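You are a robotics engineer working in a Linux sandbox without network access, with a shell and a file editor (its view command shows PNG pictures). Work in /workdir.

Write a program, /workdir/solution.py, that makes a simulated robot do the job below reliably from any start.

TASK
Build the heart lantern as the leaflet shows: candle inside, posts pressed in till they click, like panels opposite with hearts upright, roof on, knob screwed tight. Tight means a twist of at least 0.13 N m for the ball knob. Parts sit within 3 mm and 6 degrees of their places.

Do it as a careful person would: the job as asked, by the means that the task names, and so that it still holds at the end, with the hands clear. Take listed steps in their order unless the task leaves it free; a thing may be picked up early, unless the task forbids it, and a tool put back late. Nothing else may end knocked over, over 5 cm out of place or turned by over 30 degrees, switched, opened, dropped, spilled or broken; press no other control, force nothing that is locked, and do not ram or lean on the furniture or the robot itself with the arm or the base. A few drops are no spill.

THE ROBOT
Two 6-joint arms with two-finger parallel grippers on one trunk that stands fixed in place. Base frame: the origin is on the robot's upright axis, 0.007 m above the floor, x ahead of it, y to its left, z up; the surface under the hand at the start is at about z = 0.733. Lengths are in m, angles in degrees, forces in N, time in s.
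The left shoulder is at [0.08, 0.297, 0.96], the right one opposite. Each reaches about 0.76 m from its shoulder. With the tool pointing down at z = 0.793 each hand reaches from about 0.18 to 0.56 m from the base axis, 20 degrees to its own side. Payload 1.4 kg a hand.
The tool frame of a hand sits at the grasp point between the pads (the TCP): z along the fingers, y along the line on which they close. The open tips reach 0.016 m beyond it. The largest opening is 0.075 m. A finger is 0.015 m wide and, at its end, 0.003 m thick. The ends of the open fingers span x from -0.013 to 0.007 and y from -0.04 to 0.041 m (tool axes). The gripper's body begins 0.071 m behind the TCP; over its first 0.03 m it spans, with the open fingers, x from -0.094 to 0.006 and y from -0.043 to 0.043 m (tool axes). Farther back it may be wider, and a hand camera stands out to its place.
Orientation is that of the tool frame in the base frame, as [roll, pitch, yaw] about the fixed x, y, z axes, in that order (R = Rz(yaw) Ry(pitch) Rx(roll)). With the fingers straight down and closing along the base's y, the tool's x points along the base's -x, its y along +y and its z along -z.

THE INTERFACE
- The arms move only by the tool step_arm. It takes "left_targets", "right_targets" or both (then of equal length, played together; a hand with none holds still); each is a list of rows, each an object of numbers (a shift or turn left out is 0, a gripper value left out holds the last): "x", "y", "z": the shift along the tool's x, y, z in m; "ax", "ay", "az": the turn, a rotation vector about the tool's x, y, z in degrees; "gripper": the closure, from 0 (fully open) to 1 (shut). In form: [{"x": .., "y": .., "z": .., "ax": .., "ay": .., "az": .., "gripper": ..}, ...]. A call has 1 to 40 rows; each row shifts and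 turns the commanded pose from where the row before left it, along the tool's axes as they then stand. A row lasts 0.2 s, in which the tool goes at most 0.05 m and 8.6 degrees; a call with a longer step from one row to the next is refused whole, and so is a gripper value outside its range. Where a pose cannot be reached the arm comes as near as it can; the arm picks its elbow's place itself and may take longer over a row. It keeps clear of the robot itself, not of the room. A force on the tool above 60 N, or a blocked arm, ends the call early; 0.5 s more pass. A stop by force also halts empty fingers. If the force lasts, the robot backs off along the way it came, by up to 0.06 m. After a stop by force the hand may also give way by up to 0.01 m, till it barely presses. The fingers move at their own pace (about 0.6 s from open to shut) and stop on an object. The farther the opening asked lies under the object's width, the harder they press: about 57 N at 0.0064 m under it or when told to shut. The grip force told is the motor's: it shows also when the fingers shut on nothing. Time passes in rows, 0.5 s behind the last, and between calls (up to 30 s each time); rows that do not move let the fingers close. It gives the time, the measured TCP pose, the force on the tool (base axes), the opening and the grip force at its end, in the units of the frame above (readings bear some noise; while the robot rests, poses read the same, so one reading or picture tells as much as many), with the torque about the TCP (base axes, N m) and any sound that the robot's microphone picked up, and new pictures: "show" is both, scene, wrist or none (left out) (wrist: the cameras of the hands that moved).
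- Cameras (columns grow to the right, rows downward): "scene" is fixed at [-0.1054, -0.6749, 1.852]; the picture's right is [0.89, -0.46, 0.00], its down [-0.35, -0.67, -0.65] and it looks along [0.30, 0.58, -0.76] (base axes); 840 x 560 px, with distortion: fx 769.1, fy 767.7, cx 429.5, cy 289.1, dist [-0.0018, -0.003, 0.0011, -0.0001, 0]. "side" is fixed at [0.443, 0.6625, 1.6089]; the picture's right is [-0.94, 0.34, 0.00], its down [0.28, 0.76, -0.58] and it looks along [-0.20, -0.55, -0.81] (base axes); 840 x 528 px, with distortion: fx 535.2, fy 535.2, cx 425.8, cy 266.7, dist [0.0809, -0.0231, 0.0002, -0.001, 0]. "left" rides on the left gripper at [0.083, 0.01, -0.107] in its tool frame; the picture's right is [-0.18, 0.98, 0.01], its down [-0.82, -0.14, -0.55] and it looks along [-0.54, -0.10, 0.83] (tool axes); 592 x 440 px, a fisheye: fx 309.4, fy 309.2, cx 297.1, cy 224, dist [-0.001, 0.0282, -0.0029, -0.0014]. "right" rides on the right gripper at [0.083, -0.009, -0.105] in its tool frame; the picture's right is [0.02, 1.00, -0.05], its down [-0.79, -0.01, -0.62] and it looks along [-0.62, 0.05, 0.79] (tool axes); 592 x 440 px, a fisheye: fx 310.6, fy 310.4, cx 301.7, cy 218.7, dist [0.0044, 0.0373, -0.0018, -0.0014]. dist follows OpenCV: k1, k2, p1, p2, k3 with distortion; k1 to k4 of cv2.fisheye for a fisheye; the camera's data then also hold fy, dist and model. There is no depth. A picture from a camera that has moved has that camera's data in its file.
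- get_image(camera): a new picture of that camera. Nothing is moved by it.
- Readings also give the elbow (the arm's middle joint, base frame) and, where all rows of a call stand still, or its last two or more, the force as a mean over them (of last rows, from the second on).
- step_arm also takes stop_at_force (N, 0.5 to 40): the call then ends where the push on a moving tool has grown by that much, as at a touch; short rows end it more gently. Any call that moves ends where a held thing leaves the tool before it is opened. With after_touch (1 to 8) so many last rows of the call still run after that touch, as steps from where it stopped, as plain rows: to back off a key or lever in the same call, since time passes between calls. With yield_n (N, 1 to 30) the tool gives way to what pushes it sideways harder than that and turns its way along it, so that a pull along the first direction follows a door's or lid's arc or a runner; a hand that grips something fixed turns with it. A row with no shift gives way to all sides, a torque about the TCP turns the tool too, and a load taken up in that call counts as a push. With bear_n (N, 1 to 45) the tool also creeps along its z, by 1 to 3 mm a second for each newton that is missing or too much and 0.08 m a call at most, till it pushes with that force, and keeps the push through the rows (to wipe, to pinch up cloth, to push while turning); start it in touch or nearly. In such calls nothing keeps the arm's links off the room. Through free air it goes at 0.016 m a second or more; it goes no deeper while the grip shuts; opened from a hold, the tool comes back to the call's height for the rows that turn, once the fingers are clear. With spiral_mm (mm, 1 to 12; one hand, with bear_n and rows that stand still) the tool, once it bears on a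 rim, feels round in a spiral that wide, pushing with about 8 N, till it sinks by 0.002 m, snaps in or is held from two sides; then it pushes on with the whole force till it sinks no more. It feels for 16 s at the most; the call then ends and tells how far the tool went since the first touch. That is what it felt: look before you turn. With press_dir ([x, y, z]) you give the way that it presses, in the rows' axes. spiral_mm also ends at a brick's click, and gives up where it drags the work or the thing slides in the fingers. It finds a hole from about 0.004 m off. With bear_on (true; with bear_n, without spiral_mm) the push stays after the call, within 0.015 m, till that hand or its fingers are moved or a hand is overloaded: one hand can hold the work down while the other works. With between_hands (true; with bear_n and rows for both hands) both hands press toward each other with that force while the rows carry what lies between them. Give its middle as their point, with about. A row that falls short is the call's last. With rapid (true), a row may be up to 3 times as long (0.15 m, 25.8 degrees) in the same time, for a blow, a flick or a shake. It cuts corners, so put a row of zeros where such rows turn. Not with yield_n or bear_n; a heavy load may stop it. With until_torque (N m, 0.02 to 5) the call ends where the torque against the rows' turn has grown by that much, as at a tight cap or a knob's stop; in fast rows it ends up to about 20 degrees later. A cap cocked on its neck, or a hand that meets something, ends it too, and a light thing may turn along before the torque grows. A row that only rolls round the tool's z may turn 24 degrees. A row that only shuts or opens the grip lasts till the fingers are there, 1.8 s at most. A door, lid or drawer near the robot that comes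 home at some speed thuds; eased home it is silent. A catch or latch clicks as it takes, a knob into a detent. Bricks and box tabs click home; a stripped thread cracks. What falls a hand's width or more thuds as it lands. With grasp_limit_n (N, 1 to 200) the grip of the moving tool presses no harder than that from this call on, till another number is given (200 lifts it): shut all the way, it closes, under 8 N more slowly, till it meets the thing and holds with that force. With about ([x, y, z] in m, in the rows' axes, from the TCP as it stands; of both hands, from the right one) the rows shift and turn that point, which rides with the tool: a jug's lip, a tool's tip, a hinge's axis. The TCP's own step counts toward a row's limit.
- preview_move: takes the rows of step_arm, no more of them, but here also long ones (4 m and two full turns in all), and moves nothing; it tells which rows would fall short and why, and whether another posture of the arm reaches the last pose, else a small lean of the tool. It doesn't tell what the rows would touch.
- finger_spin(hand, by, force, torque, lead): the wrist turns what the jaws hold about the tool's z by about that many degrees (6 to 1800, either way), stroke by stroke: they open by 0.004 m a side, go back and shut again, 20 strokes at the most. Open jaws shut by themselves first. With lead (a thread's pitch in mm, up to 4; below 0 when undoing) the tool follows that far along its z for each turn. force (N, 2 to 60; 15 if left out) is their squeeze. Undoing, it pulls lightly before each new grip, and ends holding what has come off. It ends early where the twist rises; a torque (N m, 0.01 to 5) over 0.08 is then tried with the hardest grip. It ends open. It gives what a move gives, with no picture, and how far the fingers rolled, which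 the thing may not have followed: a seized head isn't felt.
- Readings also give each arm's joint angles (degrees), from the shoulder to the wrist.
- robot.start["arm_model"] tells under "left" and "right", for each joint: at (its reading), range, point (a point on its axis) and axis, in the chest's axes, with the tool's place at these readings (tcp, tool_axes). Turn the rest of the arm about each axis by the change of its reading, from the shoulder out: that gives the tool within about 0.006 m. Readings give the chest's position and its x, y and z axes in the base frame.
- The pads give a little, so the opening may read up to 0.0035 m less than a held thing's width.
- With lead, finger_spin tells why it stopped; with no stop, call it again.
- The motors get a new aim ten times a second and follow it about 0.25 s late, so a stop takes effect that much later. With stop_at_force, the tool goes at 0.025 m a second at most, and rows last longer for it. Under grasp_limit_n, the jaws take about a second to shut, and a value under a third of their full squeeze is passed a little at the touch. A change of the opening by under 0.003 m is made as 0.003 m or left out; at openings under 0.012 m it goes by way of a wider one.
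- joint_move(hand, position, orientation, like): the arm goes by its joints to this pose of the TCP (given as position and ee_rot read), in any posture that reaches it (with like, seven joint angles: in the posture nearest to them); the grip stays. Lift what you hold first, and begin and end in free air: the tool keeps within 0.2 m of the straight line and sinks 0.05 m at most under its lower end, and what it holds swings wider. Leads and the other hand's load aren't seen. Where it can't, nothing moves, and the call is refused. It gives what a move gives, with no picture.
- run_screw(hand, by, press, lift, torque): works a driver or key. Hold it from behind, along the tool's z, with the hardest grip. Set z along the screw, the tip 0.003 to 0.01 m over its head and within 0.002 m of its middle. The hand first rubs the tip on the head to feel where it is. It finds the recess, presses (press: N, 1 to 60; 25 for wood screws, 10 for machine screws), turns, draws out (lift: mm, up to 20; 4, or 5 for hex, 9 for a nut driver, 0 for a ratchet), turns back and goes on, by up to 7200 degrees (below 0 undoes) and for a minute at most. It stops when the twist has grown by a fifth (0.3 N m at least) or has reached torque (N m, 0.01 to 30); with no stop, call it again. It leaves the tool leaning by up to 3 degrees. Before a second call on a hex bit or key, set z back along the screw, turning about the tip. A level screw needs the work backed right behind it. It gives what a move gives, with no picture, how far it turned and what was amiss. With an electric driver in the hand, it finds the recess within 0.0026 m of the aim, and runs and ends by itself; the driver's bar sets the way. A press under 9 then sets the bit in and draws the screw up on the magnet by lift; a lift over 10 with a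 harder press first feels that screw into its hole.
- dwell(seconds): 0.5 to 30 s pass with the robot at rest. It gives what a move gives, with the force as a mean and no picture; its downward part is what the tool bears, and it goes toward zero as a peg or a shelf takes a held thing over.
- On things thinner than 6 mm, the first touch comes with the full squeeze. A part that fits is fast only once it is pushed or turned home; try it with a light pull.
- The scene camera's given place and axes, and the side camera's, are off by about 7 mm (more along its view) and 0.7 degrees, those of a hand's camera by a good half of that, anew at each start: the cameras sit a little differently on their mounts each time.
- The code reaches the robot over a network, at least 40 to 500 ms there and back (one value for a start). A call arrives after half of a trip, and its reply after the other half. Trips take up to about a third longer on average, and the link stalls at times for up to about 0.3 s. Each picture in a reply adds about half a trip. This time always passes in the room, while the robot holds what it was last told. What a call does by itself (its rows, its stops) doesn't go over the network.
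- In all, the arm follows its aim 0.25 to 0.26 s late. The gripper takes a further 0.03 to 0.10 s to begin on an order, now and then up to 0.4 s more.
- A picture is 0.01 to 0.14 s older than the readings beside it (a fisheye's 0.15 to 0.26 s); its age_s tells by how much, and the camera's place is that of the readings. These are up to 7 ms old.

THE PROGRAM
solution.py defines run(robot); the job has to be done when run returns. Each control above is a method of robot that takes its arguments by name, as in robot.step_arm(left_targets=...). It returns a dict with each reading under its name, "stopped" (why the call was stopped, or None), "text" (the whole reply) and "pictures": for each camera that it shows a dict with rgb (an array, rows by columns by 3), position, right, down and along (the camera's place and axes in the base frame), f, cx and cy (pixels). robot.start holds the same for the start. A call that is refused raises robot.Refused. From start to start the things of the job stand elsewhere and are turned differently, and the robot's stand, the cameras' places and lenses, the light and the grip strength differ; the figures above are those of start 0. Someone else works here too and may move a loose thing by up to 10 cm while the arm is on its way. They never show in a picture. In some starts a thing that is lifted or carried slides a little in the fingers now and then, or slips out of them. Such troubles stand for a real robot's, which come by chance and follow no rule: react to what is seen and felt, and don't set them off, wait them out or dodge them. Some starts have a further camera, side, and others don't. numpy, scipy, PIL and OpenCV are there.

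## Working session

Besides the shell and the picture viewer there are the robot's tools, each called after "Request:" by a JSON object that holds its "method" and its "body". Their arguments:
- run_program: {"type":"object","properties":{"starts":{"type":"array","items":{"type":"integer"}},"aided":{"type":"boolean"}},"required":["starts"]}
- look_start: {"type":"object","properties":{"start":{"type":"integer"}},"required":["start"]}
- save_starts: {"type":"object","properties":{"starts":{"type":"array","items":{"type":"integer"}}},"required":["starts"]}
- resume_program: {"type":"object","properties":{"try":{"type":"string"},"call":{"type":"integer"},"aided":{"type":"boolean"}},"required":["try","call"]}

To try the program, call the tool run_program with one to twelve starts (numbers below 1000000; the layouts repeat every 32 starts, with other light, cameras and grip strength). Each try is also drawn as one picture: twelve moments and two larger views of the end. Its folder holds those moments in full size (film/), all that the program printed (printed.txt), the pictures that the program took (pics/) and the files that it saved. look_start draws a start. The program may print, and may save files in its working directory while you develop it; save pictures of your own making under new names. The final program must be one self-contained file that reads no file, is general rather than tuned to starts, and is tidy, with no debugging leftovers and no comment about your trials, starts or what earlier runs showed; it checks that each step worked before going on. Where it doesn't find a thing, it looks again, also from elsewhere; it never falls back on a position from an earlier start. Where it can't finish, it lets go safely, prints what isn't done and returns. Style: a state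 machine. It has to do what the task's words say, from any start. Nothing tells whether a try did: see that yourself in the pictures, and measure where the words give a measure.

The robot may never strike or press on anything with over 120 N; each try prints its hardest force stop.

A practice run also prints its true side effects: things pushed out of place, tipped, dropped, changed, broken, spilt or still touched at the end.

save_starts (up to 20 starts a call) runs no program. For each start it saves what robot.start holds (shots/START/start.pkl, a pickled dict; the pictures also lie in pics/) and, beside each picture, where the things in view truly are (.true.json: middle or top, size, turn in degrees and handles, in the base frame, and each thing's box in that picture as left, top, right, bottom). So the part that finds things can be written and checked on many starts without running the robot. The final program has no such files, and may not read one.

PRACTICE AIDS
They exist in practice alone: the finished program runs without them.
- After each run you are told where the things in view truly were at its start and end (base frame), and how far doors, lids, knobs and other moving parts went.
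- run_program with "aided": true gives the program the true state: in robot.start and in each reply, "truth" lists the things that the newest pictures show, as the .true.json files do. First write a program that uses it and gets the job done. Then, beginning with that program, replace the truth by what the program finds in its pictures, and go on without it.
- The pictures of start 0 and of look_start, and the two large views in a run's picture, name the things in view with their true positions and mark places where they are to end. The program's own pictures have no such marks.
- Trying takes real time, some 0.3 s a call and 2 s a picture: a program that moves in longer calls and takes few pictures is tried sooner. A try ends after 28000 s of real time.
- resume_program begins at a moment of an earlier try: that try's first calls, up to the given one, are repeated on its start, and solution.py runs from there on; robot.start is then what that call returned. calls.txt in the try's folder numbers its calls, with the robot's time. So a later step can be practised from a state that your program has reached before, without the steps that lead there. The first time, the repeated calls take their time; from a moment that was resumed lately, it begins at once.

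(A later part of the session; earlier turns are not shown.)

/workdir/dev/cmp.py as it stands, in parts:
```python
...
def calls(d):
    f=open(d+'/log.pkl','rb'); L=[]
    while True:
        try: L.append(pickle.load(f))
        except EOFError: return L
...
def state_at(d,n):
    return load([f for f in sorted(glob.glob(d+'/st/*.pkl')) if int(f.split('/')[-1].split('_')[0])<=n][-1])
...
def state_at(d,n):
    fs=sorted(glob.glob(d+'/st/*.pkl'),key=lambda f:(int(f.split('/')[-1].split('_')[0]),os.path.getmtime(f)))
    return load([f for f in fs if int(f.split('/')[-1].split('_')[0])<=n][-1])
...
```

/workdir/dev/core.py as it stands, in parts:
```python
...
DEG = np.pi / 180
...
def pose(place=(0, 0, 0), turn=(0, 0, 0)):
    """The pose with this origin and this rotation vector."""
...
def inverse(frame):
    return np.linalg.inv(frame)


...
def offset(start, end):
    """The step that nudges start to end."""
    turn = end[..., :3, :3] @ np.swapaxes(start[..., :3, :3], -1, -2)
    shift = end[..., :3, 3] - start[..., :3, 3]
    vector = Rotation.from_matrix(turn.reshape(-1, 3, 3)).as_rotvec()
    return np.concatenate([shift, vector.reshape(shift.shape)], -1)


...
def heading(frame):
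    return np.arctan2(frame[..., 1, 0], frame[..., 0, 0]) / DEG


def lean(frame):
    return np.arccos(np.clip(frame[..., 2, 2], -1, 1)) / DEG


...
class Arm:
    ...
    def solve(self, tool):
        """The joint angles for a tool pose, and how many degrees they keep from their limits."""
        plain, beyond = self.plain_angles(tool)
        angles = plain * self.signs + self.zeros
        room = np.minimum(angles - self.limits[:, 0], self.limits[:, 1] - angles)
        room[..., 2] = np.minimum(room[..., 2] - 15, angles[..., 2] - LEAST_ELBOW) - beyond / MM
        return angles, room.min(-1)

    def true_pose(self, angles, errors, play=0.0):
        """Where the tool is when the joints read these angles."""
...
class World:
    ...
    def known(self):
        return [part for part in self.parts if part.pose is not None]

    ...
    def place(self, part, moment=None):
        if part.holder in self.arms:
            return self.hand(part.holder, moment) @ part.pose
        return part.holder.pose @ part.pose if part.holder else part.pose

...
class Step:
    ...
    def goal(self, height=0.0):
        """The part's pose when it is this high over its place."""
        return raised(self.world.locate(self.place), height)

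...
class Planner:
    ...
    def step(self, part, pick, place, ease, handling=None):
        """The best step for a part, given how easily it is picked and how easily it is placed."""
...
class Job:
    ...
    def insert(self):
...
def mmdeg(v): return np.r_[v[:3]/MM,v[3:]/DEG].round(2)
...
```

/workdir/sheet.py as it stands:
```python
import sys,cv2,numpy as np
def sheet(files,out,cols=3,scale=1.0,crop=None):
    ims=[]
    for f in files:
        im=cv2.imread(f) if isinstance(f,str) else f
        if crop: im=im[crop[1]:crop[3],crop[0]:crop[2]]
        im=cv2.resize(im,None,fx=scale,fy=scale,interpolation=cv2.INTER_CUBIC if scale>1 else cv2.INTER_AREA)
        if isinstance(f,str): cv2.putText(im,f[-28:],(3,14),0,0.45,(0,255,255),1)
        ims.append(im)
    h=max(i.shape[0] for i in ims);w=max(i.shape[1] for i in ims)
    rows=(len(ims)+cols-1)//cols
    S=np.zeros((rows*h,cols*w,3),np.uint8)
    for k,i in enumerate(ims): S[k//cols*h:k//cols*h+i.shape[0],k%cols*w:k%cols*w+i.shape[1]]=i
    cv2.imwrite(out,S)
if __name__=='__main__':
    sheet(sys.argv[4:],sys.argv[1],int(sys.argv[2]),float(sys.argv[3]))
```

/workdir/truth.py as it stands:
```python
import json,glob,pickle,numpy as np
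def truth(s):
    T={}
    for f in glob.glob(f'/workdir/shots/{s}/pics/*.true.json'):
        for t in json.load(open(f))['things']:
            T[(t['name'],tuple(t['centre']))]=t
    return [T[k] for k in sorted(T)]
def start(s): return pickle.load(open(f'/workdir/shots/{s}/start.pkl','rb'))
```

```bash
cd /workdir && cat src/20_arm.py | sed -n 1,125p; cat dev/x.py; cat t24.py; cat dev/cmp.py; cat dev/brief.py
```

```text
# ---------------------------------------------------------------- arms

FULL_GAP = 0.075
# A finger's cross sections in tool axes (mm): z, far edge x, near edge x, thickness.
FINGER = np.array([(14.5, -7.5, 6, 3), (7, -13.5, 6, 4), (-2, -20.5, 6.5, 5.5), (-12, -27, 7, 7.5),
                   (-24, -35, 8, 12), (-37, -47, 9, 17), (-49, -62, 10, 21), (-62, -95, 11, 23)])
# Balls that fill the gripper's body and motor (mm): x, y, z, radius.
BODY = np.r_[grid((-72, -44, -16), (-21, 21), (-92,), (25,)), grid((-84, -44, -4), (-33, 0, 33), (-81, -102), (13,)),
             grid((-44,), (0,), (-135, -170), (32,))]
LINK_RADII = np.r_[np.full(9, 48), 39, 39] * MM
# What is unknown about an arm: each joint's zero and gain, the wrist's sag and slack under
# load, the shoulder's pose and the tool's pose.
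ERROR_MEAN = np.r_[np.zeros(12), 0.4, 0.3, 0.2, 0.04, 0.04, 0, 0, 0, 0, 0, -0.9 * DEG, np.zeros(7)]
ERROR_SIZE = np.r_[0.4, 0.5, 0.7, 2, 1.5, 2, np.full(6, 0.08), np.full(3, 0.4), np.full(3, 0.1),
                   np.diag(spread((8, 2.5, 3), (0.2, 0.5, 0.3))), np.diag(spread(2, (0.3, 0.3, 1.3)))]
STIFFNESS = np.array([80, 80, 80, 10, 10, 10]) * DEG  # N m for each degree that a joint trails its command
LEAST_ELBOW = 40  # an arm that is stretched further strays far from its readings
JOINT_PLAY = np.array([0.12, 0.05, 0.06, 0.1, 0.1, 0.1])


class Arm:
    """One arm: its kinematics, its bulk, its camera, and how it stands now."""

    def __init__(self, name, start):
        model, joints, chest = start["arm_model"][name], [0, 1, 3, 4, 5, 6], np.array(start["chest position"])
        self.name = name
        self.side = 1 if name == "left" else -1
        self.rest = np.array(model["at"])[joints]
        self.limits = np.array(model["range"])[joints]
        self.pivots = np.array(model["point"])[joints] + chest
        self.axes = unit(np.array(model["axis"])[joints])
        self.tool = pose(model["tcp"] + chest, Rotation.from_matrix(np.transpose(model["tool_axes"])).as_rotvec())
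        along = np.linalg.lstsq(self.axes[4:].T, self.pivots[5] - self.pivots[4], rcond=None)[0]
        self.pivots[4:] = self.pivots[4] + along[0] * self.axes[4]
        self.pivots[0, 2] = self.pivots[1, 2]
        self.wrist = carry(inverse(self.tool), self.pivots[4:5])[0]
        self.lengths = length(np.diff(self.pivots[:5], axis=0))
        plain = self.plain_angles(self.tool)[0]
        self.signs = np.sign(self.plain_angles(self.forward(self.rest + 1))[0] - plain)
        self.zeros = self.rest - self.signs * plain
        self.read(start)
        self.command = self.reading
        camera = start["pictures"][name]
        view = Rotation.from_matrix(np.transpose([camera["right"], camera["down"], camera["along"]]))
        self.mount = inverse(self.reading) @ pose(camera["position"], view.as_rotvec())
        self.lens = Lens(camera)
        self.play = np.zeros(6)

    def read(self, reply):
        turn = Rotation.from_euler("xyz", reply[self.name + "_ee_rot"], degrees=True)
        self.reading = pose(reply[self.name + "_position"], turn.as_rotvec())
        self.angles = self.solve(self.reading)[0]
        self.gap = reply[self.name + "_finger_gap"]
        self.force = np.array(reply[self.name + "_wrist_force"])
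        self.torque = np.array(reply[self.name + "_moment"])

    def links(self, angles):
        """How each link has moved from the rest posture."""
        turns = pose(self.pivots, self.axes * (angles - self.rest)[..., None] * DEG) @ pose(-self.pivots)
        return list(itertools.accumulate(np.moveaxis(turns, -3, 0), np.matmul))

    def forward(self, angles):
        return self.links(angles)[-1] @ self.tool

    def plain_angles(self, tool):
        """The joint angles counted from the upright, and how far the wrist lies out of reach."""
        shoulder, upper, fore, hand = self.lengths
        wrist = tool[..., :3, :3] @ self.wrist + tool[..., :3, 3] - self.pivots[0]
        swing = np.arctan2(wrist[..., 1], wrist[..., 0])
        cos, sin = np.cos(swing)[..., None], np.sin(swing)[..., None]
        outward = tool[..., 0, :3] * cos + tool[..., 1, :3] * sin
        across = tool[..., 1, :3] * cos - tool[..., 0, :3] * sin
        pitch = np.arctan2(outward[..., 2], -tool[..., 2, 2])
        out = length(wrist[..., :2]) - shoulder - hand * np.sin(pitch)
        up = wrist[..., 2] + hand * np.cos(pitch)
        span = np.hypot(out, up)
        bend = np.arccos(np.clip((span ** 2 - upper ** 2 - fore ** 2) / (2 * upper * fore), -1, 1))
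        lift = np.arctan2(out, up) - np.arctan2(fore * np.sin(bend), upper + fore * np.cos(bend))
        angles = [swing, lift, bend, np.pi - pitch - lift - bend, np.arcsin(np.clip(across[..., 2], -1, 1)),
                  np.arctan2(across[..., 0], across[..., 1])]
        return np.stack(angles, -1) / DEG, np.maximum(span - upper - fore, 0)

    def solve(self, tool):
        """The joint angles for a tool pose, and how many degrees they keep from their limits."""
        plain, beyond = self.plain_angles(tool)
        angles = plain * self.signs + self.zeros
        room = np.minimum(angles - self.limits[:, 0], self.limits[:, 1] - angles)
        room[..., 2] = np.minimum(room[..., 2] - 15, angles[..., 2] - LEAST_ELBOW) - beyond / MM
        return angles, room.min(-1)

    def true_pose(self, angles, errors, play=0.0):
        """Where the tool is when the joints read these angles."""
        links = self.links(angles)
        weight = carry(links[-1] @ self.tool, np.array([[-0.042, 0, -0.12]]))
        load = np.concatenate([9.8 * np.cross(weight - carry(links[j], self.pivots[j:j + 1]),
                                              rotate(links[j], self.axes[j:j + 1]))[..., 2] for j in (3, 4, 5)], -1)
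        zero, gain, sag, slack, stand, mount = np.split(errors, [6, 12, 15, 18, 24], -1)
        bent = angles + play + zero + gain * (angles - self.rest) / 50
        bent[..., 3:] += sag * load + slack * np.tanh(load / 0.03)
        shoulder = nudged(pose(self.pivots[0]), stand) @ pose(-self.pivots[0])
        return shoulder @ self.forward(bent) @ pose(mount[..., :3], mount[..., 3:])

    def hand_balls(self, gap):
        """Balls (x, y, z, radius in tool axes) that fill the fingers, the body and the camera."""
        balls = [(x, side * (gap / MM + thick) / 2, z, thick / 2) for z, far, near, thick in FINGER
                 for x in np.linspace(far + thick / 2, near - thick / 2, 4 + (z < -60)) for side in (1, -1)]
        camera = self.mount[:3, 3] / MM + (2, 0, -16)
        rod = np.linspace((-5, 0, -125, 9), (*camera, 9), 5)
        return np.r_[balls, BODY, rod, [(*camera, 23)]] * MM

    def link_centres(self, angles):
        """Points along the upper arm, the forearm, and the wrist with its motor."""
        rows = [np.linspace(self.pivots[j + 1], self.pivots[j], count, endpoint=False) for j, count in ((1, 3), (2, 5))]
        rows.append(self.pivots[4] + np.outer((0, 0.058, 0.082), self.axes[4] * self.side))
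        return np.concatenate([carry(link, points) for link, points in zip(self.links(angles)[1:], rows)], -2)

    def boxes(self, angles, tool, gap, pad=0.0):
        solids = [((-95, -44, -113), (7, 44, -70)), ((-72, -28, -190), (-16, 28, -113))]
        for (z, far, near, thick), end in zip(FINGER[1::2], np.r_[16, FINGER[1::2, 0]]):
            solids += [((far, side * gap / MM / 2, z), (near, side * (gap / MM / 2 + thick), end)) for side in (1, -1)]
        camera = self.mount[:3, 3] / MM
        solids += [(camera - (14, 15, 31), camera + (17, 15, 1)), ((-16, -10, -132), (camera[0], 10, -120))]
        boxes = [Box(tool, *np.multiply(solid, MM), pad) for solid in solids]
        return boxes + [Box(pose(centre), *np.outer((-0.7, 0.7), np.full(3, radius)), pad + 0.2 * radius)
                        for centre, radius in zip(self.link_centres(angles), LINK_RADII)]
def _run(robot):
    job=Job(robot); drive(job,job.survey)
import sys; sys.path.insert(0,'/workdir/dev')
from cmp import *
class R: pass
def fake(s,seed=0):
    r=R(); r.start=start(s); j=Job(r); w=j.world; tr=truth(s); rng=np.random.default_rng(seed+s)
    by=lambda k:[t for t in tr if tname(t)==k]
    b=by('base')[0]; w.scale=b['size'][0]/.136; w.level=tpose(b)[2,3]
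    pools={}
    for p in w.parts:
        n=p.shape.name; k=n if 'rack' in n else n.split()[-1]
        if k not in pools: pools[k]=by(k); rng.shuffle(pools[k])
        if not pools[k]: return None
        p.pose=tpose(pools[k].pop())
        if k=='knob': p.pose[2,3]=w.level
    bd=by('board')
    if not bd: return None
    h=np.r_[bd[0]['size'][:2],0]/2; w.board=Box(pose((*bd[0]['centre'][:2],w.level))@turned(Z,bd[0]['yaw']),-h,h)
    w.surveyed=True
    for a in j.arms: w.errors[a]=ERROR_MEAN+ERROR_SIZE*.8*rng.standard_normal(30)*(seed>0)
    return j
if __name__=='__main__':
  for s in eval(sys.argv[1]):
    j=fake(s,int(sys.argv[2])); out=[]
    if j is None: continue
    w=j.world; core.say=lambda *a: out.append(str(a[1])) if 'PLAN' not in a[0] else 0; t=time.time()
    may=True
    for k in range(4):
        st=j.planner.opening_step(may)
        if not st: break
        out.append(f'MOVE{st.part.shape.name}{st.part.pose[:2,3]}>{st.goal()[:2,3]}'); st.part.pose=st.goal(); may&=st.part is not w.base
    for sh in ORDER:
        for k in range(7):
            parts=w.kind(*sh)
            if all(p.seat is not None for p in parts): break
            try: st=j.planner.next_step(parts)
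            except Setback as e: out.append('FAIL-'+sh[0].name); [(setattr(p,'pose',q.frame),setattr(p,'holder',w.base)) for p,q in zip([p for p in parts if p.seat is None],j.planner.free_seats(parts))]; break
            p=st.part; p.pose=st.place.frame; p.seat=st.place.seat; p.holder=None if p.seat is None else w.base
            g=st.grasp; tilt=round(np.arctan2(-g[2,0],-g[2,2])/DEG)
            out.append(f"{'RELAY-' if p.seat is None else ''}{p.shape.name.split()[-1][:2]}{st.arm.name[0].upper()}{tilt}"+(f'({st.merit:.1f})' if st.merit<-.7 else ''))
            if p.shape is POST and p.seat is not None:
                try: st=j.planner.palm_step(p); out[-1]+=f'/{st.arm.name[0]}{180-lean(st.grasp):.0f}'+(f'({st.merit:.1f})' if st.merit<-1.2 else '')
                except Setback: out.append('FAIL-palm')
    print(s,*[o.split('/')[-1] for o in out if any(k in o for k in ('(','MOVE','FAIL','RELAY','/'))],flush=True)
import sys; sys.path.insert(0,'/workdir/dev'); sys.path.insert(0,'/workdir')
from core import *
import core
from truth import truth,start
from sheet import sheet
def tname(t): 
    n=t['name']; return n if 'rack' in n else n.split()[-1]
def tpose(t): return pose([*t['centre'][:2],(t['foot_top_z'][0]*2+t['centre'][2]-t['size'][2]/2)/3])@turned(Z,t['yaw'])
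def compare(w,tr):
    out=[]
    for p in w.parts:
        n=p.shape.name; k=n if 'rack' in n else n.split()[-1]; c=[tpose(t) for t in tr if tname(t)==k]
        sc=getattr(p,'score',1)
        if p.pose is None: out.append(f'{n} {sc:.2f} MISSING'); continue
        if not c: out.append(f'{n} {sc:.2f} ?'); continue
        T=min(c,key=lambda T:length(T[:3,3]-p.pose[:3,3])); d=(p.pose[:3,3]-T[:3,3])/MM; per=p.shape.period
        if p is w.base: d0=d
        else: d=d-d0
        out.append(f"{n[:6]} {sc:.2f} ({d[0]:.0f},{d[1]:.0f},{d[2]:.0f}|{((heading(p.pose)-heading(T)+per/2)%per-per/2) if per else 0:.0f},{lean(p.pose):.1f})")
    return ' '.join(out).replace('-0,','0,').replace('-0|','0|')
def calls(d):
    f=open(d+'/log.pkl','rb'); L=[]
    while True:
        try: L.append(pickle.load(f))
        except EOFError: return L
import glob
from PIL import Image
def state_at(d,n):
    return load([f for f in sorted(glob.glob(d+'/st/*.pkl')) if int(f.split('/')[-1].split('_')[0])<=n][-1])
def pic_at(d,n,L):
    fs=sorted((f for f in glob.glob(d+'/pics/*.png') if '/000_' not in f),key=lambda f:int(f.split('/')[-1].split('_')[0]))
    return np.array(Image.open(fs[sum(c[0]=='get_image' for c in L[:n])]).convert('RGB'))
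def moment_at(d,n,j,L):
    """the look that ended with call n"""
    for a in j.arms: a.read(L[n-2][2])
    return Moment(j.arms,[Picture(a,pic_at(d,n-1+k,L)) for k,a in enumerate(j.arms)])
def state_at(d,n):
    fs=sorted(glob.glob(d+'/st/*.pkl'),key=lambda f:(int(f.split('/')[-1].split('_')[0]),os.path.getmtime(f)))
    return load([f for f in fs if int(f.split('/')[-1].split('_')[0])<=n][-1])
def tour_at(d,n,j,L):
    """the tour that ended at call n"""
    ms=[]
    for k in range(n,0,-1):
        if L[k][0]=='get_image':
            if L[k-1][0]=='get_image' or len(ms)==16: break
            for a in j.arms: a.read(L[k-1][2])
            ms.insert(0,Moment(j.arms,[Picture(j.arms[L[k][1]['camera']=='right'],pic_at(d,k,L))]))
    return ms
core.say=print
import sys,glob,re
for d in sorted(glob.glob(f'/workdir/runs/{sys.argv[1]}*'),key=lambda d:int(d.split('start')[-1])):
    out=[]; L=open(d+'/dbg.txt').read().split('\n'); tw=[l for l in L if ' twist ' in l]
    for l in L:
        w=l.split()
        if len(w)<2: continue
        if w[1]=='PLAN': out.append(f"|{w[0]}:{w[-7][:4]}{w[-6][0].upper()}{w[-2]}"+('relay' if w[-4]=='None' else '')+(f'({w[-1]})' if float(w[-1])<-.8 else ''))
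        elif w[1]=='PECK': out.append('.')
        elif w[1]=='pressed': out.append(f"{w[2]}{'' if w[3]=='True' else 'N'} ")
        elif w[1]=='SITS':
            v=[abs(float(x)) for x in re.findall(r'-?[\d.]+',l.split('SITS')[1])]
            if max(v[:3])>2 or max(v[3:5])>2.5: out.append(' '+l.split(None,1)[1])
        elif w[1]=='SURVEY' and len(l)>22: out.append(' '+l)
        elif w[1]=='SOUND' and 'snap' in l: pass
        elif w[1].isupper() and w[1] not in('STATE','SURVEY','PROSPECTS') or 'MISSING' in l: out.append(' <'+l[:int(sys.argv[2]) if sys.argv[2:] else 130]+'>')
        elif not w[0].isdigit() and ('Error' in w[0] or 'Setback' in w[0] or 'NoWay' in w[0]): out.append(' <<'+l[:150]+'>>')
    kn=[l.split('roof')[1] for l in L if 'knob on roof' in l]
    print(d.split('/')[-1],''.join(out),*( [f'x{len(tw)}',tw[-1].split('twist')[1],kn[0],kn[-1]] if tw else []))
```

```bash
cd /workdir && export OMP_NUM_THREADS=1 OPENBLAS_NUM_THREADS=1 && python3 dev/brief.py 031 | cut -c1-900; head -40 runs/031_start4/dbg.txt | cut -c1-200; cat dev/rd.py; cat dev/show.py
```

```text
031_start4  <68 STOP stopped in row 18 (left hand): the held thing left the tool; the commanded pose is now the measured one> <69 SETBACK the left arm was stopped: stopped in row 18 (left hand): the held thing left the tool; the commanded pose is now the me> <69 DROPPED base 0.0> <126 CONFIRM ca95 po72 po73 po73 po76 pi86 gr91 pi91 gr82 ro75 kn85 po77 pa84> <126 BASE [np.float64(0.85)] False>|126:candL5.|163:postR30.21 |208:postR15 <226 NOWAY left>.15 |251:postR15.21 |295:postR30..18 |342:paneL15.|378:paneL15. <415 SETBACK no arm can bring the pink panel to its place> <471 CONFIRM ba87 ca*85 po*85 po*83 po*88 po*85 pi87 gr*87 pi81 gr*88 ro76 kn84 po98 pa83> <471 SETBACK no arm can bring the pink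 panel to its place> <527 CONFIRM ba86 ca*86 po*85 po*84 po*87 po*81 pi85 gr*89 pi87 gr*84 ro76 kn80 po97 pa85> <527 SETBACK no arm can bring the pink panel to its place> <583 CONFIRM ba87 ca*87 p
031_start5 |50:candL15.|87:postL45.9 |126:postR30.6 |164:postR20.9 |205:postR40.6 |243:paneL20.|279:paneL20.|315:paneL15.|350:paneL35.|388:roofL40.|431:knobL20relay|482:knobL20. <518 STROKE 0 120 15.0 -0.22044463634035744> <827 FINISH 0> x17  4 4 10 12 3 2 17 11 34  [-0.14 -0.53 6.04] base 33.0  [-0.27 -0.25 0.54] base 30.9
031_start1000 |89:candL10(-2.23)..... <171 REACH ['left hand out of reach, approached as far as the arm can: row 14 (row 14: joint 4 at its end (1 is at the shoulder); s>|176:postR20.21N |220:palmL524 |248:postL35.21N |299:palmL527 |328:postR15.21 |371:postR20.21N |414:palmL1524 |442:paneL25.|478:paneL35. SITS [0.17 2.4 0.31 0.37 -0.7 0.01]|514:paneL20.|550:paneL30.|585:roofR30.|620:knobR45. <658 STROKE 0 105 15.0 -0.4852729021825599> <1050 FINISH 0> x21  7 7 9 16 16 22 21 18 31 25 48  [0.3 -0.23 6.65] base -0.2  [0.01 0.03 0.4] base -0.4
031_start1001 |86:candL25.|122:postL45..21N |170:palmL45 <204 SETBACK the fingers did not close on the post> <261 CONFIRM ba79 ca*89 po75 po78 po*54 po79 pi85 gr79 pi78 gr89 ro81 kn98 po83 pa83>|261:palmL45 <295 SETBACK the fingers did not close on the post> <352 CONFIRM ba80 ca*89 po74 po71 po*55 po77 pi84 gr82 pi77 gr87 ro79 kn95 po80 pa83>|352:palmL45 <387 SETBACK the fingers did not close on the post> <444 CONFIRM ba73 ca*89 po73 po78 po*32 po81 pi79 gr83 pi77 gr84 ro78 kn95 po82 pa81>|444:palmL45 <478 SETBACK the fingers did not close on the post> <535 CONFIRM ba83 ca*88 po74 po71 po*69 po75 pi82 gr79 pi76 gr90 ro79 kn94 po79 pa82>|535:palmL45 <569 SETBACK the fingers did not close on the post> <626 CONFIRM ba81 ca*88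 po78 po76 po*68 po80 pi83 gr78 pi76 gr80 ro77 kn97 po83 pa81> <628 FINISH 10>
031_start1004  50 SURVEY 1.058 [('post', np.float64(0.5)), ('post', np.float64(0.5))]|85:candL15.|120:postR30.15 |162:postR40.18 |204:postR30.15 |245:postR35 <263 NOWAY left>.18 |288:paneL30(-0.95).|325:paneL35 <341   look panel rack [0.39 0.33 0.3 12.] [0 0 0 0 0 0] pink panel [0.93 0] [0 0 0 0 0 0] al [0.31 0] [0.89 0] MISSING> <341 SETBACK the panel rack is not where it was> <373 CONFIRM ba88 ca*92 po*79 po*88 po*91 po*81 pi60 gr*88 pi70 gr15 ro86 kn96 po98 pa57> 373 SURVEY 1.058 [('grey panel', np.float64(0.46))]|373:paneL35.|393:paneL35. <429 SETBACK no arm can bring the grey panel to its place> <485 CONFIRM ba86 ca*92 po*86 po*88 po*86 po*88 pi*69 gr*86 pi*86 gr41 ro83 kn98 po98 pa74> 485 SURVEY 1.058 [('grey panel', np.float64(0.39))] <485 SETBACK no arm can bring the grey panel to its place> <541 CONFIRM ba83 ca*89 po*81 po*83 po*84 po*82 pi*71 gr*81 pi*83 gr39 ro80 kn98 po98 pa7
031_start1005 |50:candL15.|87:postR20.21N |129:palmL5(-1.61)27 |159:postR25.18N |201:palmL527 |230:postR20.21N |274:palmL521 |302:postR20.21N |352:palmL533 |385:paneL15.|420:paneL20..|461:paneL15.|498:paneL40.|535:roofR15.|576:knobL15. <611 STROKE 0 150 10.0 -0.30368352418178013> <916 FINISH 0> x15  14 40  [0.37 0.06 6.14] base 26.9  [-0.12 -0.13 0.33] base 24.4
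031_start1006 |50:candL25.|87:postR25.6 |125:postR15.12 |165:postR15.3N |202:palmR512 |227:postR15.12 |268:paneL35(-1.54).|304:paneR55(-1.02).|340:paneL50..|382:paneL45.|418:roofR15.|454:knobR30. <492 STROKE 1 105 15.0 -0.10917290042742661> <804 FINISH 0> x18  5 9 2 7 11 19 39  [0.25 -0.06 5.75] base 12.1  [-0.05 -0.22 0.63] base 11.8
031_start1007 |50:candL5.|86:postR30.9 |125:postR25.6 |161:postR25.9 |201:postR30..9 |245:paneL15.|282:paneL35.|318:paneL20.|354:paneL15.|391:roofR20.|425:knobL15. <461 STROKE 0 165 10.0 -0.3349608449119113> <705 FINISH 0> x11  8 6 8 9 3 12 9 15 17 12 35  [0.06 -0.01 5.55] base 72.4  [-0.12 0 0.66] base 72.3
0 STATE survey
50 SURVEY 0.974 []
50 STATE choose
50 PROSPECTS -10.9
50    best -0.4
50 STATE reach
55   look base [0.87 0] [0.1 -0.4 -0.2 0 0 0] al [0.81 0.24] [0.71 0.09] 
55 STATE take
62   look base [0.84 0.83 0.88 4.] [0.2 0.1 -0.1 0 0 0] al [0.8 0] [0.72 0] 
62    slip [0.8 0.8 -0.2 -0.1 -0.1 0]
63    gap 0.0511 52.6 49.9
67   look base [0.89 0] [0.1 0 -0.1 0 0.1 -0.1] al [0.68 0.2] [0.73 0] 
67 STATE line_up
68 STOP stopped in row 18 (left hand): the held thing left the tool; the commanded pose is now the measured one
69 SETBACK the left arm was stopped: stopped in row 18 (left hand): the held thing left the tool; the commanded pose is now the measured one
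69 STATE recover
69 DROPPED base 0.0
76 STATE survey
126 CONFIRM ca95 po72 po73 po73 po76 pi86 gr91 pi91 gr82 ro75 kn85 po77 pa84
126 BASE [np.float64(0.85)] False
126 SURVEY 0.975 []
126 STATE choose
126 PLAN candle left seat 0 tilt 5 -0.03
126 STATE reach
131   look candle [0.99 0] [-0.1 -0.6 0.4 0 0 0] al [0.83 0.16] [0.72 0] 
131 STATE take
138   look candle [0.94 0] [-0.1 -0.2 0.1 0.1 0 0] al [0.84 0.19] [0.72 0] 
138    slip [-0.5 -0.5 0 0.1 -0.1 -0.3]
139    gap 0.0425 42.9 49.9
143   look candle [0.95 0] [-0.3 0 0.6 -0.1 0 0] al [0.84 0.1] [0.73 0] 
143 STATE line_up
148   look base [0.91 0] [0.1 0.1 -0.1 0 0 0.1] candle [0.93 0] [-0.1 0 0 -0.1 0 0] al [0.69 0] [0.79 0.15] 
153   look base [0.89 0] [0.1 0.1 0 0 0 0] candle [0.98 0] [0 0 -0.2 0 -0.2 0] al [0.71 0] [0.76 0.07] 
153 STATE insert
154    PECK [-1.7 0 -5.1 0.4 0.2 -0.2]
155    down [0.3 0.4 0.6 0.2 -0.2 0.2]
155 STATE release
161   look base [0.91 0] [-0.3 -0.1 0 0 0 0] candle [0.85 0.84 0.74 4.] [-0.7 -0.1 0 0.3 0.8 0] al [0.71 0] [0.78 0.07] 
161    SITS [-0.14 -0.29 1.04 0.22 0.49 0.31]
163 STATE choose
import sys; sys.path.insert(0,'/workdir/dev')
from cmp import *
L=calls('runs/'+sys.argv[1]); h=sys.argv[2]
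for i in eval(sys.argv[3]):
    n,k,r=L[i]
    if n!='get_image': print(i,n,len(k.get(h+'_targets',[])),r[h+'_position'],r[h+'_ee_rot'],r[h+'_wrist_force'],r[h+'_finger_gap'],r[h+'_joint angles'])
import sys,cv2,numpy as np
d=sys.argv[1]; ims=[]
for a in sys.argv[2:]:
    im=cv2.imread(f'/workdir/runs/{d}/dbg/{int(a[:-1]):03d}.jpg'); im=im[:,:1184] if a[-1]=='l' else im[:,-1184:]
    im=cv2.resize(im[:620,130:1060],None,fx=.7,fy=.7,interpolation=cv2.INTER_AREA); cv2.putText(im,a,(5,425),0,.6,(0,0,255),2); ims.append(im)
if len(ims)%2: ims.append(ims[0]*0)
cv2.imwrite('/workdir/v/b.jpg',np.vstack([np.hstack(ims[i:i+2]) for i in range(0,len(ims),2)]))
```

```bash
cd /workdir && ls runs/031_start4 && cat runs/031_start4/*.txt | grep -v "^[0-9]" | head -60 | cut -c1-400; python3 - <<'E'
import sys; sys.path.insert(0,'/workdir/dev')
from cmp import *
L=calls('runs/031_start4')
for i in range(62,70):
    n,k,r=L[i]
    print(i,n,len(k.get('left_targets',[])), r.get('left_position'), r.get('left_ee_rot'), r.get('left_finger_gap'), r.get('time_s'))
print(L[68][2]['text'][:700])
E
```

```text
calls.txt
dbg
dbg.txt
film
film.png
log.pkl
pics
printed.txt
solution.py
st
Setback the left arm was stopped: stopped in row 18 (left hand): the held thing left the tool; the commanded pose is now the measured one
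Setback no arm can bring the pink panel to its place
Setback no arm can bring the pink panel to its place
Setback no arm can bring the pink panel to its place
Setback no arm can bring the pink panel to its place
Not done: the pink panel is not in its place.
Not done: the pink panel is not in its place.
Not done: the roof is not in its place.
Not done: the knob is not in its place.
62 get_image 0 None None None None
63 step_arm 3 [0.4154, 0.0485, 0.8014] [179.5, 18.5, 71.4] 0.0511 147.1
64 step_arm 6 [0.4152, 0.0493, 0.8174] [180.0, 18.4, 71.5] 0.0511 149.2
65 dwell 0 [0.4151, 0.0493, 0.8177] [-179.9, 18.4, 71.6] 0.0511 150.5
66 get_image 0 None None None None
67 get_image 0 None None None None
68 step_arm 25 [0.3692, 0.0668, 0.832] [-178.0, 12.3, 150.8] 0.0 156.1
69 joint_move 0 [0.3687, 0.0662, 0.832] [-177.9, 12.3, 150.7] 0.0 157.1
time_s: 156.1
left_position: [0.3692, 0.0668, 0.832]
left_ee_rot: [-178.0, 12.3, 150.8]
left_wrist_force: [0.5, -1.6, 0.1]
left_moment: [0.01, 0.04, -0.1]
left_finger_gap: 0.0
left_finger_force: 24.1
left_joint angles: [36.1, 30.1, 0.0, 100.1, 37.4, 89.5, 6.7]
left_elbow: [0.1829, 0.2099, 1.188]
right_position: [0.2614, -0.4195, 1.0163]
right_ee_rot: [-179.9, 14.4, 150.4]
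right_wrist_force: [-0.4, 1.1, -1.8]
right_moment: [0.01, -0.01, -0.02]
right_finger_gap: 0.0749
right_finger_force: 0.0
right_joint angles: [-30.6, -11.3, 0.0, 105.7, 71.2, 89.9, -1.0]
right_elbow: [0.033, -0.284, 1.2191]
left joints allow a turn about the tool's z of: [130.0, -110.0]
chest position: [0.0, -0.0002, 0.96]
c
```

```bash
cd /workdir && cat dev/hook.py && cat build.py
```

```text
# ======== development only
import pickle, os, time, io, traceback
cv2.setNumThreads(1)
np.set_printoptions(precision=2,suppress=True,linewidth=200)
_G=globals()
class _P(pickle.Pickler):
    def persistent_id(s,o):
        if isinstance(o,Rec): return 'ROBOT'
        if isinstance(o,Shape) or (isinstance(o,type) and o.__module__==Job.__module__ and _G.get(o.__name__) is o):
            return [k for k,v in _G.items() if v is o][0]
class _U(pickle.Unpickler):
    def persistent_load(s,k): return _G.get(k)
def dump(o,f):
    with open(f,'wb') as h: _P(h).dump(o)
def load(f): return _U(open(f,'rb')).load()
def say(*a):
    import re
    t=' '.join(map(str,a)); t=re.sub(r'-?0\.(?!\d)','0',re.sub(r'(?<=\S) +',' ',t).replace('[ ','[').replace(' ]',']'))
    with open('dbg.txt','a') as f: print(ROBOT.n,t,file=f)
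class Rec:
    def __init__(s,robot):
        s.r=robot; s.start=robot.start; s.Refused=robot.Refused; s.n=0; s.f=open('log.pkl','wb'); s.truth=robot.start.get('truth'); s.keep('start',{},s.start)
    def keep(s,name,k,r):
        pickle.dump((name,k,{**r,'pictures':{c:{a:b for a,b in p.items() if a!='rgb'} for c,p in r.get('pictures',{}).items()}}),s.f); s.f.flush()
    def __getattr__(s,name):
        def f(**k):
            s.n+=1
            try: r=getattr(s.r,name)(**k)
            except s.Refused as e: say('REFUSED',name,e); s.keep(name,k,{}); raise
            s.keep(name,k,r); s.last=r
            if r.get('truth'): s.truth=r['truth']
            if r['stopped']: say('STOP',r['stopped'])
            for l in r['text'].split('\n'):
                if 'sound' in l or 'heard' in l or 'microph' in l: say('SOUND',l)
            return r
        return f
def overlay(world,moment,picture,z=2):
    cam=world.hand(picture.arm,moment)@picture.arm.mount; boxes=world.blockers(moment)
    im=cv2.resize(picture.rgb[:,:,::-1],None,fx=z,fy=z,interpolation=cv2.INTER_CUBIC)
    for part in world.known():
        P,D,ok=outline(part.shape.edges,world.scale,inverse(cam)@world.place(part,moment)); uv=picture.lens.pixels(P)
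        ok=ok&picture.lens.shows(P,uv)&(free_depth(boxes,cam[:3,3],rotate(cam,unit(P)))>length(P)-2*MM)
        for p in uv[ok]: cv2.circle(im,tuple((((p+.5)*z-.5)*16).astype(int)),12,(0,255,255) if part.holder else (0,255,0),-1,cv2.LINE_AA,4)
    return im
def mmdeg(v): return np.r_[v[:3]/MM,v[3:]/DEG].round(2)
_run=run
def run(robot):
    _G['ROBOT']=Rec(robot)
    try: _G['_run'](ROBOT)
    except Exception: say(traceback.format_exc()); print(traceback.format_exc()[-600:])
_update=World.update
def _upd(self,moment,watched):
    old={p:p.pose for p in watched}
    r=_update(self,moment,watched); os.makedirs('dbg',exist_ok=True)
    if 'ROBOT' in _G:
        cv2.imwrite(f'dbg/{ROBOT.n:03d}.jpg',np.hstack([overlay(self,moment,p) for p in moment.pictures]),[1,88])
        say('  look',*[f"{p.shape.name} {np.array(p.score)} {mmdeg(offset(old[p],p.pose)).round(1)}" for p in watched],'al',*[np.array(getattr(p,'aligned',())) for p in moment.pictures],'MISSING' if r else '')
        odd=[(p.shape.name,len(h),round(np.mean(h),2)) for p,h in self.hits.items() if len(h)>40 and np.mean(h)<.3 and p not in watched]
        if odd: say('  odd',odd)
    return r
World.update=_upd
def drive(job,state):
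    while state:
        job.state=state.__name__; os.makedirs('st',exist_ok=True); dump(job,f'st/{ROBOT.n:03d}_{state.__name__}.pkl'); say('STATE',state.__name__)
        try: state=state()
        except Setback as e:
            say('SETBACK',e); print('Setback',e); job.setbacks.append(str(e)); state=job.recover if len(job.setbacks)<=MOST_SETBACKS+3 else job.finish
def resume(f):
    job=load(f); ROBOT.n=int(os.path.basename(f).split('_')[0]); return job
import glob,sys
s='\n\n'.join(open(f).read() for f in sorted(glob.glob('/workdir/src/*.py')))
open('/workdir/dev/core.py','w').write(s+"\n"+open('/workdir/dev/hook.py').read())
if sys.argv[1:]==['clean']: open('/workdir/solution.py','w').write(s)
elif sys.argv[1:]!=['core']: open('/workdir/solution.py','w').write(s+"\n"+open('/workdir/dev/hook.py').read()+''.join('\n'+open(f).read() for f in sys.argv[1:]))
```

```bash
cd /workdir && python3 dev/brief.py 030_start4 | cut -c1-500; grep -l "held thing left" runs/*/dbg.txt; grep -c "" runs/0*/dbg.txt | tail -40 | tr '\n' ' '; sed -n 1,30p runs/030_start4/dbg.txt | cut -c1-160
```

```text
030_start4 |86:candL5.|123:postR20.21 |167:postR15 <186 REACH ["left hand out of reach, approached as far as the arm can: row 14 (row 14: the arm would meet the robot's body; short b> <186 SETBACK the left arm fell short on its way> <217 BASE [np.float64(0.66), np.float64(0.68)] [-1.43 -0.62 -1.13 0 0 0.45]> 217 SURVEY 0.975 [('post rack', np.float64(0.43))]|217:postR15.15 |241:postR35.21 |284:postR20 <303 REACH ["left hand out of reach, approached as far as the arm can: row 10 (row 10: the arm 
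runs/031_start4/dbg.txt
runs/011_start26/dbg.txt:159 runs/012_start26/dbg.txt:117 runs/013_start26/dbg.txt:122 runs/014_start26/dbg.txt:75 runs/015_start26/dbg.txt:314 runs/016_start26/dbg.txt:187 runs/017_start26/dbg.txt:83 runs/018_start26/dbg.txt:24 runs/019_start26/dbg.txt:24 runs/020_start26/dbg.txt:7 runs/021_start26/dbg.txt:48 runs/022_start26/dbg.txt:58 runs/023_start26/dbg.txt:72 runs/024_start26/dbg.txt:68 runs/025_start0/dbg.txt:118 runs/025_start1/dbg.txt:52 runs/025_start2/dbg.txt:326 runs/025_start3/dbg.txt:156 runs/028_start0/dbg.txt:320 runs/028_start1/dbg.txt:52 runs/028_start3/dbg.txt:377 runs/028_start4/dbg.txt:113 runs/028_start5/dbg.txt:115 runs/029_start5/dbg.txt:5 runs/030_start0/dbg.txt:465 runs/030_start1/dbg.txt:679 runs/030_start1000/dbg.txt:240 runs/030_start1001/dbg.txt:225 runs/030_start1002/dbg.txt:444 runs/030_start1003/dbg.txt:440 runs/030_start4/dbg.txt:275 runs/030_start5/dbg.txt:231 runs/031_start1000/dbg.txt:450 runs/031_start1001/dbg.txt:168 runs/031_start1004/dbg.txt:239 runs/031_start1005/dbg.txt:412 runs/031_start1006/dbg.txt:340 runs/031_start1007/dbg.txt:289 runs/031_start4/dbg.txt:214 runs/031_start5/dbg.txt:340 0 STATE survey
50 SURVEY 0.975 []
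50 STATE choose
50 PROSPECTS -10.8
50    best -0.4
50 STATE reach
55   look base [0.84 0.85 0.89 4.] [0.2 -0.5 -0.1 0 0 0] al [0.8 0.23] [0.72 0] 
55 STATE take
62   look base [0.84 0.83 0.89 4.] [0 0.3 0 0 0 0] al [0.81 0] [0.72 0] 
62    slip [1. 0.6 -0.6 -0.1 0 0]
63    gap 0.0511 52.7 49.8
67   look base [0.86 0] [0.1 0.1 0 0 0.1 0] al [0.62 0.18] [0.73 0] 
67 STATE line_up
72   look base [0.89 0] [0 0 0 -0.2 0 0] al [0.77 0] [0.75 0.18] 
77   look base [0.9 0] [0 0 0 0 0 0] al [0.8 0.12] [0.69 0.21] 
77 STATE insert
78    down [-1.7 0.9 -1.1 0.1 0.3 -0.2]
78 STATE release
84   look base [0.9 0] [0.2 -0.6 -0.2 0 0 0] al [0.79 0.1] [0.72 0.11] 
86 STATE choose
86 PLAN candle left seat 0 tilt 5 -0.03
86 STATE reach
91   look candle [0.97 0] [-0.5 -0.4 0.4 0 0 0] al [0.84 0.11] [0.72 0.18] 
91 STATE take
97   look candle [0.91 0] [0 -0.3 0.2 0 0 0] al [0.82 0.14] [0.71 0.25] 
97    slip [-0.3 -0.2 -1.2 0.2 -0.3 0.1]
98    gap 0.0428 42.9 50.2
102   look candle [0.91 0] [-0.2 0 0.4 0 0 0] al [0.82 0.24] [0.72 0.19] 
102 STATE line_up
108   look base [0.88 0] [-0.4 -0.5 -0.1 0 0 0.1] candle [0.79 0.78 0.68 4.] [0 0 -0.2 -0.1 0 0] al [0.81 0] [0.76 0.05] 
```

```bash
cd /workdir && export OMP_NUM_THREADS=1 OPENBLAS_NUM_THREADS=1 && python3 - <<'E'
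import sys; sys.path.insert(0,'/workdir/dev')
from cmp import *
for d in ('runs/031_start4','runs/030_start4'):
    j=state_at(d,67); w=j.world; L=calls(d)
    print(d,'base',w.place(w.base)[:3,3]*1000,heading(w.place(w.base)),'goal',j.step.goal()[:3,3]*1000,heading(j.step.goal()),'level',w.level, 'held',mmdeg(offset(pose(),inverse(w.base.pose))))
    rows=L[68][1]['left_targets']; c=j.arms[0].command
    for k,r in enumerate(rows):
        c=c@pose([r['x'],r['y'],r['z']],np.array([r['ax'],r['ay'],r['az']])*DEG)
        t=j.arms[0].true_pose(j.arms[0].solve(c)[0],w.errors[j.arms[0]])@w.base.pose
        if k%2: print(k+1,(t[:3,3]*1000).round(),heading(t).round(),lean(t).round(1),end=' | ')
    print()
    for p in w.known(): print(p.shape.name,(w.place(p)[:3,3]*1000).round(),end='; ')
    print()
j=state_at('runs/031_start4',126); w=j.world; print(w.base.pose[:3,3]*1000,heading(w.base.pose))
E
```

```text
runs/031_start4 base [419.99  55.06 776.05] 72.5122295246267 goal [365.   70.  760.3] 180.0 level 0.760013526706874 held [  2.07   0.02  41.32 178.45  -0.18 -23.53]
2 [420.  57. 789.] 81.0 1.2 | 4 [413.  64. 790.] 90.0 2.5 | 6 [406.  68. 790.] 99.0 3.6 | 8 [399.  72. 791.] 108.0 4.5 | 10 [392.  74. 791.] 117.0 4.9 | 12 [386.  75. 792.] 126.0 5.0 | 14 [381.  75. 792.] 135.0 4.8 | 16 [377.  75. 792.] 144.0 4.3 | 18 [373.  73. 792.] 153.0 3.4 | 20 [371.  71. 792.] 162.0 2.1 | 22 [370.  68. 792.] 171.0 0.4 | 24 [370.  66. 792.] -180.0 1.4 | 
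base [420.  55. 776.]; candle [416. 289. 762.]; post [ 529. -163.  769.]; post [ 489. -273.  769.]; post [ 509. -218.  769.]; post [ 469. -329.  769.]; pink panel [480. 190. 768.]; grey panel [523. 289. 768.]; pink panel [544. 338. 769.]; grey panel [502. 239. 768.]; roof [ 348. -257.  760.]; knob [309. -77. 760.]; post rack [ 499. -246.  760.]; panel rack [512. 264. 759.]; 
runs/030_start4 base [420.35  55.38 775.22] 72.52480287404512 goal [365.    70.   758.87] 180.0 level 0.7586924993986203 held [   1.82    0.07   41.15 -178.39    0.02   23.75]
2 [420.  58. 788.] 81.0 1.2 | 4 [413.  64. 788.] 90.0 2.6 | 6 [406.  69. 789.] 99.0 3.8 | 8 [399.  72. 790.] 108.0 4.6 | 10 [392.  74. 790.] 117.0 5.1 | 12 [386.  76. 790.] 126.0 5.2 | 14 [381.  76. 791.] 135.0 5.0 | 16 [377.  75. 791.] 144.0 4.4 | 18 [373.  73. 791.] 153.0 3.4 | 20 [371.  71. 791.] 162.0 2.1 | 22 [370.  68. 791.] 171.0 0.5 | 24 [371.  66. 791.] -180.0 1.5 | 
base [420.  55. 775.]; candle [416. 289. 760.]; post [ 529. -163.  768.]; post [ 490. -273.  767.]; post [ 470. -329.  768.]; post [ 510. -218.  768.]; pink panel [480. 190. 767.]; grey panel [524. 289. 766.]; pink panel [544. 338. 767.]; grey panel [502. 240. 767.]; roof [ 349. -258.  759.]; knob [309. -77. 758.]; post rack [ 500. -246.  759.]; panel rack [513. 264. 758.]; 
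[373.89  76.31 759.89] 56.181157886341
```

```bash
cd /workdir && for f in runs/03[01]*/dbg.txt; do awk -v f=$f '/PLAN palm/{p=1; printf "%s %s %s t%s m%s:", substr(f,6,13),$1,$4,$8,$9} p&&/ slip /{sub(/.*slip/,""); printf " %s",$0} p&&/ gap /{printf " gap %s %s",$3,$4} p&&/pressed|SETBACK/{print " ",$2,$3,$4; p=0}' $f; done | cut -c1-220
```

```text
030_start0/db 227 left t15 m-0.0:  [1.7 1.8 2.9 -0.2 0.3 0.1]  [3.4 1.3 2.8 -0.3 0.6 0.2]  [2.6 1.5 2.9 -0.2 0.6 0.3] gap 0.0204 21.0  pressed 21 True
030_start0/db 319 left t15 m-0.0:  [0.2 2.2 4.1 -0.1 0.1 -0.2]  [1. 2.3 3.9 -0.5 0.2 -0.2]  [2.2 2.1 3.9 -0.6 0.3 -0.1] gap 0.0206 21.0  pressed 30 True
030_start0/db 414 left t15 m-0.0:  [2.5 -0.1 3.6 0.4 0.5 -0.2]  [2.5 -0.7 3.6 0.2 0.4 -0.1]  [2.5 -1.2 3.7 0.4 0.5 0] gap 0.0208 21.0  pressed 36 True
030_start1/db 200 left t15 m-0.0:  [2.3 0.2 3.4 0.4 0.3 -0.4]  [2.4 0.2 3.3 0.2 0.4 -0.3]  [1.9 -1.3 3.5 0.5 0.3 0.1] gap 0.0192 20.2  pressed 36 True
030_start1/db 304 left t15 m-0.0:  [0.9 2.6 4.3 0.1 0 -0.3]  [1.8 3. 4.4 -0.9 0 0.1]  [2.7 1.9 4.5 -0.7 0.4 -0.1] gap 0.0196 20.2  pressed 30 False
030_start1/db 356 left t15 m-0.0:  [0.9 2.2 3.3 -0.3 0.2 0]  [1.7 2.1 3.1 -0.4 0.3 0]  [1.8 1.6 3.3 -0.3 0.4 -0.2] gap 0.0196 20.2  pressed 30 False
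030_start1/db 408 left t15 m-0.0:  [0.7 1.7 2.7 -0.4 0.2 -0.2]  [0.7 1. 2.9 -0.4 0.2 0.2]  [2.1 1.7 2.9 -0.4 0.3 0] gap 0.0196 20.2  pressed 30 False
030_start1/db 459 left t15 m-0.0:  [0.4 1.3 2.8 -0.3 0.3 0]  [2.1 1.6 2.9 -0.4 0.3 0]  [2.5 0.9 2.7 -0.4 0.2 0] gap 0.0196 20.2  pressed 30 False
030_start1/db 510 left t15 m-0.0:  [1.3 0.6 2.3 -0.2 0.4 -0.1] gap 0.0196 20.2  pressed 30 False
030_start1/db 544 left t15 m-0.0:  [0.6 0.9 2.6 -0.2 0.1 -0.3] gap 0.0196 20.2  pressed 30 False
030_start1/db 576 left t15 m-0.0:  [0.7 0.7 2.6 -0.3 0.1 -0.2] gap 0.0196 20.2  pressed 30 False
030_start1/db 609 left t15 m-0.0:  [1.3 1.1 2.3 -0.2 0.3 0] gap 0.0196 20.2  pressed 30 False
030_start1/db 641 left t15 m-0.0:  [-0.1 1.1 2.7 -0.3 0 -0.2] gap 0.02 20.2  pressed 30 False
030_start1/db 672 left t15 m-0.0:  [0 1.1 2.7 -0.2 0.1 0] gap 0.0196 20.2  pressed 30 True
030_start1/db 755 left t15 m-0.0:  [2.3 -0.6 3.7 0.2 0.3 -0.1]  [1. 0.2 4.2 0.2 0.2 0]  [2.2 -0.7 3.5 0.2 0.3 -0.1] gap 0.0192 20.2  pressed 27 True
030_start1/db 852 left t15 m-0.0:  [1.4 -0.9 3.5 0.5 0.2 -0.1]  [0.8 -1.9 3.8 0.5 0.3 -0.1]  [1. -2.1 3.8 0.5 0.1 0] gap 0.0196 20.2  pressed 30 True
030_start1000 216 left t15 m-0.0:  [2.3 -2.2 3.8 0.5 -0.2 -0.2]  [1.7 -2.2 3.8 0.5 -0.1 0.1]  [1.7 -2.8 3.7 0.6 -0.2 0.1] gap 0.0207 21.6  pressed 27 True
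030_start1000 388 left t15 m-0.0:  [2.2 -0.7 3.9 0.4 0.3 0.1]  [2.4 -1.7 4. 0.8 0.2 -0.2]  [2.3 -1.9 4. 0.5 0.3 0] gap 0.0207 21.6  pressed 24 True
030_start1001 172 left t15 m-0.0:  [3.4 -0.1 3.6 -0.1 0.4 0.2]  [2.2 1.6 3.8 -0.2 0.4 0]  [2.8 0.2 3.8 -0.2 0.6 0] gap 0.0187 19.4  pressed 33 True
030_start1001 273 right t20 m-0.19:  [3.2 -0.9 4. 0.3 0.8 0]  [3.4 -1.7 3.9 0.3 0.5 0]  [2.9 -1.4 3.9 0.2 0.5 0.1] gap 0.0187 19.4  pressed 36 True
030_start1002 130 left t15 m-0.0:  [4.3 -1.5 3.1 0.4 0.7 -0.1]  [3.5 -1.9 3.1 0.5 0.7 -0.1]  [3.1 -2.3 3.4 0.5 0.5 0] gap 0.0179 18.8  pressed 33 True
030_start1002 228 left t15 m-0.0:  [0.6 2.1 0.3 -0.1 0.6 -0.3]  [-1.3 0.4 0.6 -0.4 0.6 0.1] gap 0.0181 18.8  pressed 33 True
030_start1002 312 left t10 m-0.01:  [-0.3 0.6 2.4 -0.2 -0.1 0] gap 0.0181 18.8  pressed 33 True
030_start1002 390 left t15 m-0.0:  [1. 3.6 3.4 -0.6 0.1 0]  [1.1 3.9 3.7 -0.7 0.1 0]  [1.2 3.4 3.6 -0.5 0 0.2] gap 0.0181 18.8  pressed 33 True
030_start1003 275 left t5 m-2.07:  [1.5 0.7 2.1 0.1 0.4 0] gap 0.0195 20.0  pressed 24 True
030_start1003 352 left t10 m-2.05:  [1.6 -1.3 2.7 0.2 0.3 0.2]  [1.8 0.6 2.8 0.1 0.4 -0.1]  [1.8 0.2 2.9 0.2 0.2 -0.2] gap 0.0195 20.0  pressed 21 True
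030_start1003 501 left t15 m-0.0:  [2.7 0.8 3.4 0 0.4 -0.4]  [1.8 -1.2 3.6 0 0.2 -0.1]  [1.7 -1.7 3.2 0.4 0.6 -0.1] gap 0.0192 20.0  pressed 24 True
031_start1000 220 left t5 m-0.08:  [0 0.8 1.3 0.3 1. -0.2] gap 0.0207 21.6  pressed 24 True
031_start1000 299 left t5 m-0.08:  [0.2 1.3 0.6 0.2 0 -0.2] gap 0.0207 21.6  pressed 27 True
031_start1000 414 left t15 m-0.15:  [-0.4 0.9 2.4 -0.3 0.2 0.1] gap 0.0211 21.6  pressed 24 True
031_start1001 170 left t45 m-0.7:  [4.3 -2.3 7.2 -1. 0.9 0.7]  [15.7 1.1 8.7 -0.2 1.7 0.6]  [19.8 3.9 7.9 0.2 3.1 0.4] gap 0.0139 19.4  SETBACK the fingers
031_start1001 261 left t45 m-0.7:  [5.3 -0.3 3.8 -0.1 0.7 0.1]  [7.3 -0.8 5.8 -0.8 1.4 0.9]  [10.7 0.2 4.6 -0.4 2.6 0.7] gap 0.0141 19.4  SETBACK the fingers
031_start1001 352 left t45 m-0.7:  [5.9 1.6 6.3 0.8 0.2 -0.6]  [13.8 -1.8 9.6 -1.5 2.5 1.6]  [23.7 3.2 10.1 -0.4 2.3 1.4] gap 0.0136 19.4  SETBACK the fingers
031_start1001 444 left t45 m-0.7:  [12.7 0.8 4.4 -0.4 1.6 0.5]  [7.3 -0.7 6.2 -0.6 2.4 0.4]  [13.4 3.4 6.6 -0.6 0.6 0.6] gap 0.0139 19.4  SETBACK the fingers
031_start1001 535 left t45 m-0.7:  [6.7 0 5.7 -0.5 0.8 0.6]  [12.4 0.4 4.7 0 1.4 0.6]  [7.4 0.8 5.5 0.2 1. -0.2] gap 0.0143 19.4  SETBACK the fingers
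031_start1005 129 left t5 m-1.61:  [0.7 0.6 0.7 0 0 0.1] gap 0.0191 19.8  pressed 27 True
031_start1005 201 left t5 m-0.08:  [-1.1 0.9 0.4 -0.1 0 -0.1] gap 0.0191 19.8  pressed 27 True
031_start1005 274 left t5 m-0.08:  [-0.4 1.1 0.6 -0.1 -0.3 0] gap 0.0192 19.8  pressed 21 True
031_start1005 352 left t5 m-0.08:  [-0.6 0.3 0.3 0 0 -0.2] gap 0.0191 19.8  pressed 33 True
031_start1006 202 right t5 m-0.08:  [-0.3 -0.5 0.2 -0.1 -0.1 0.1] gap 0.0191 19.9  pressed 12 True
```

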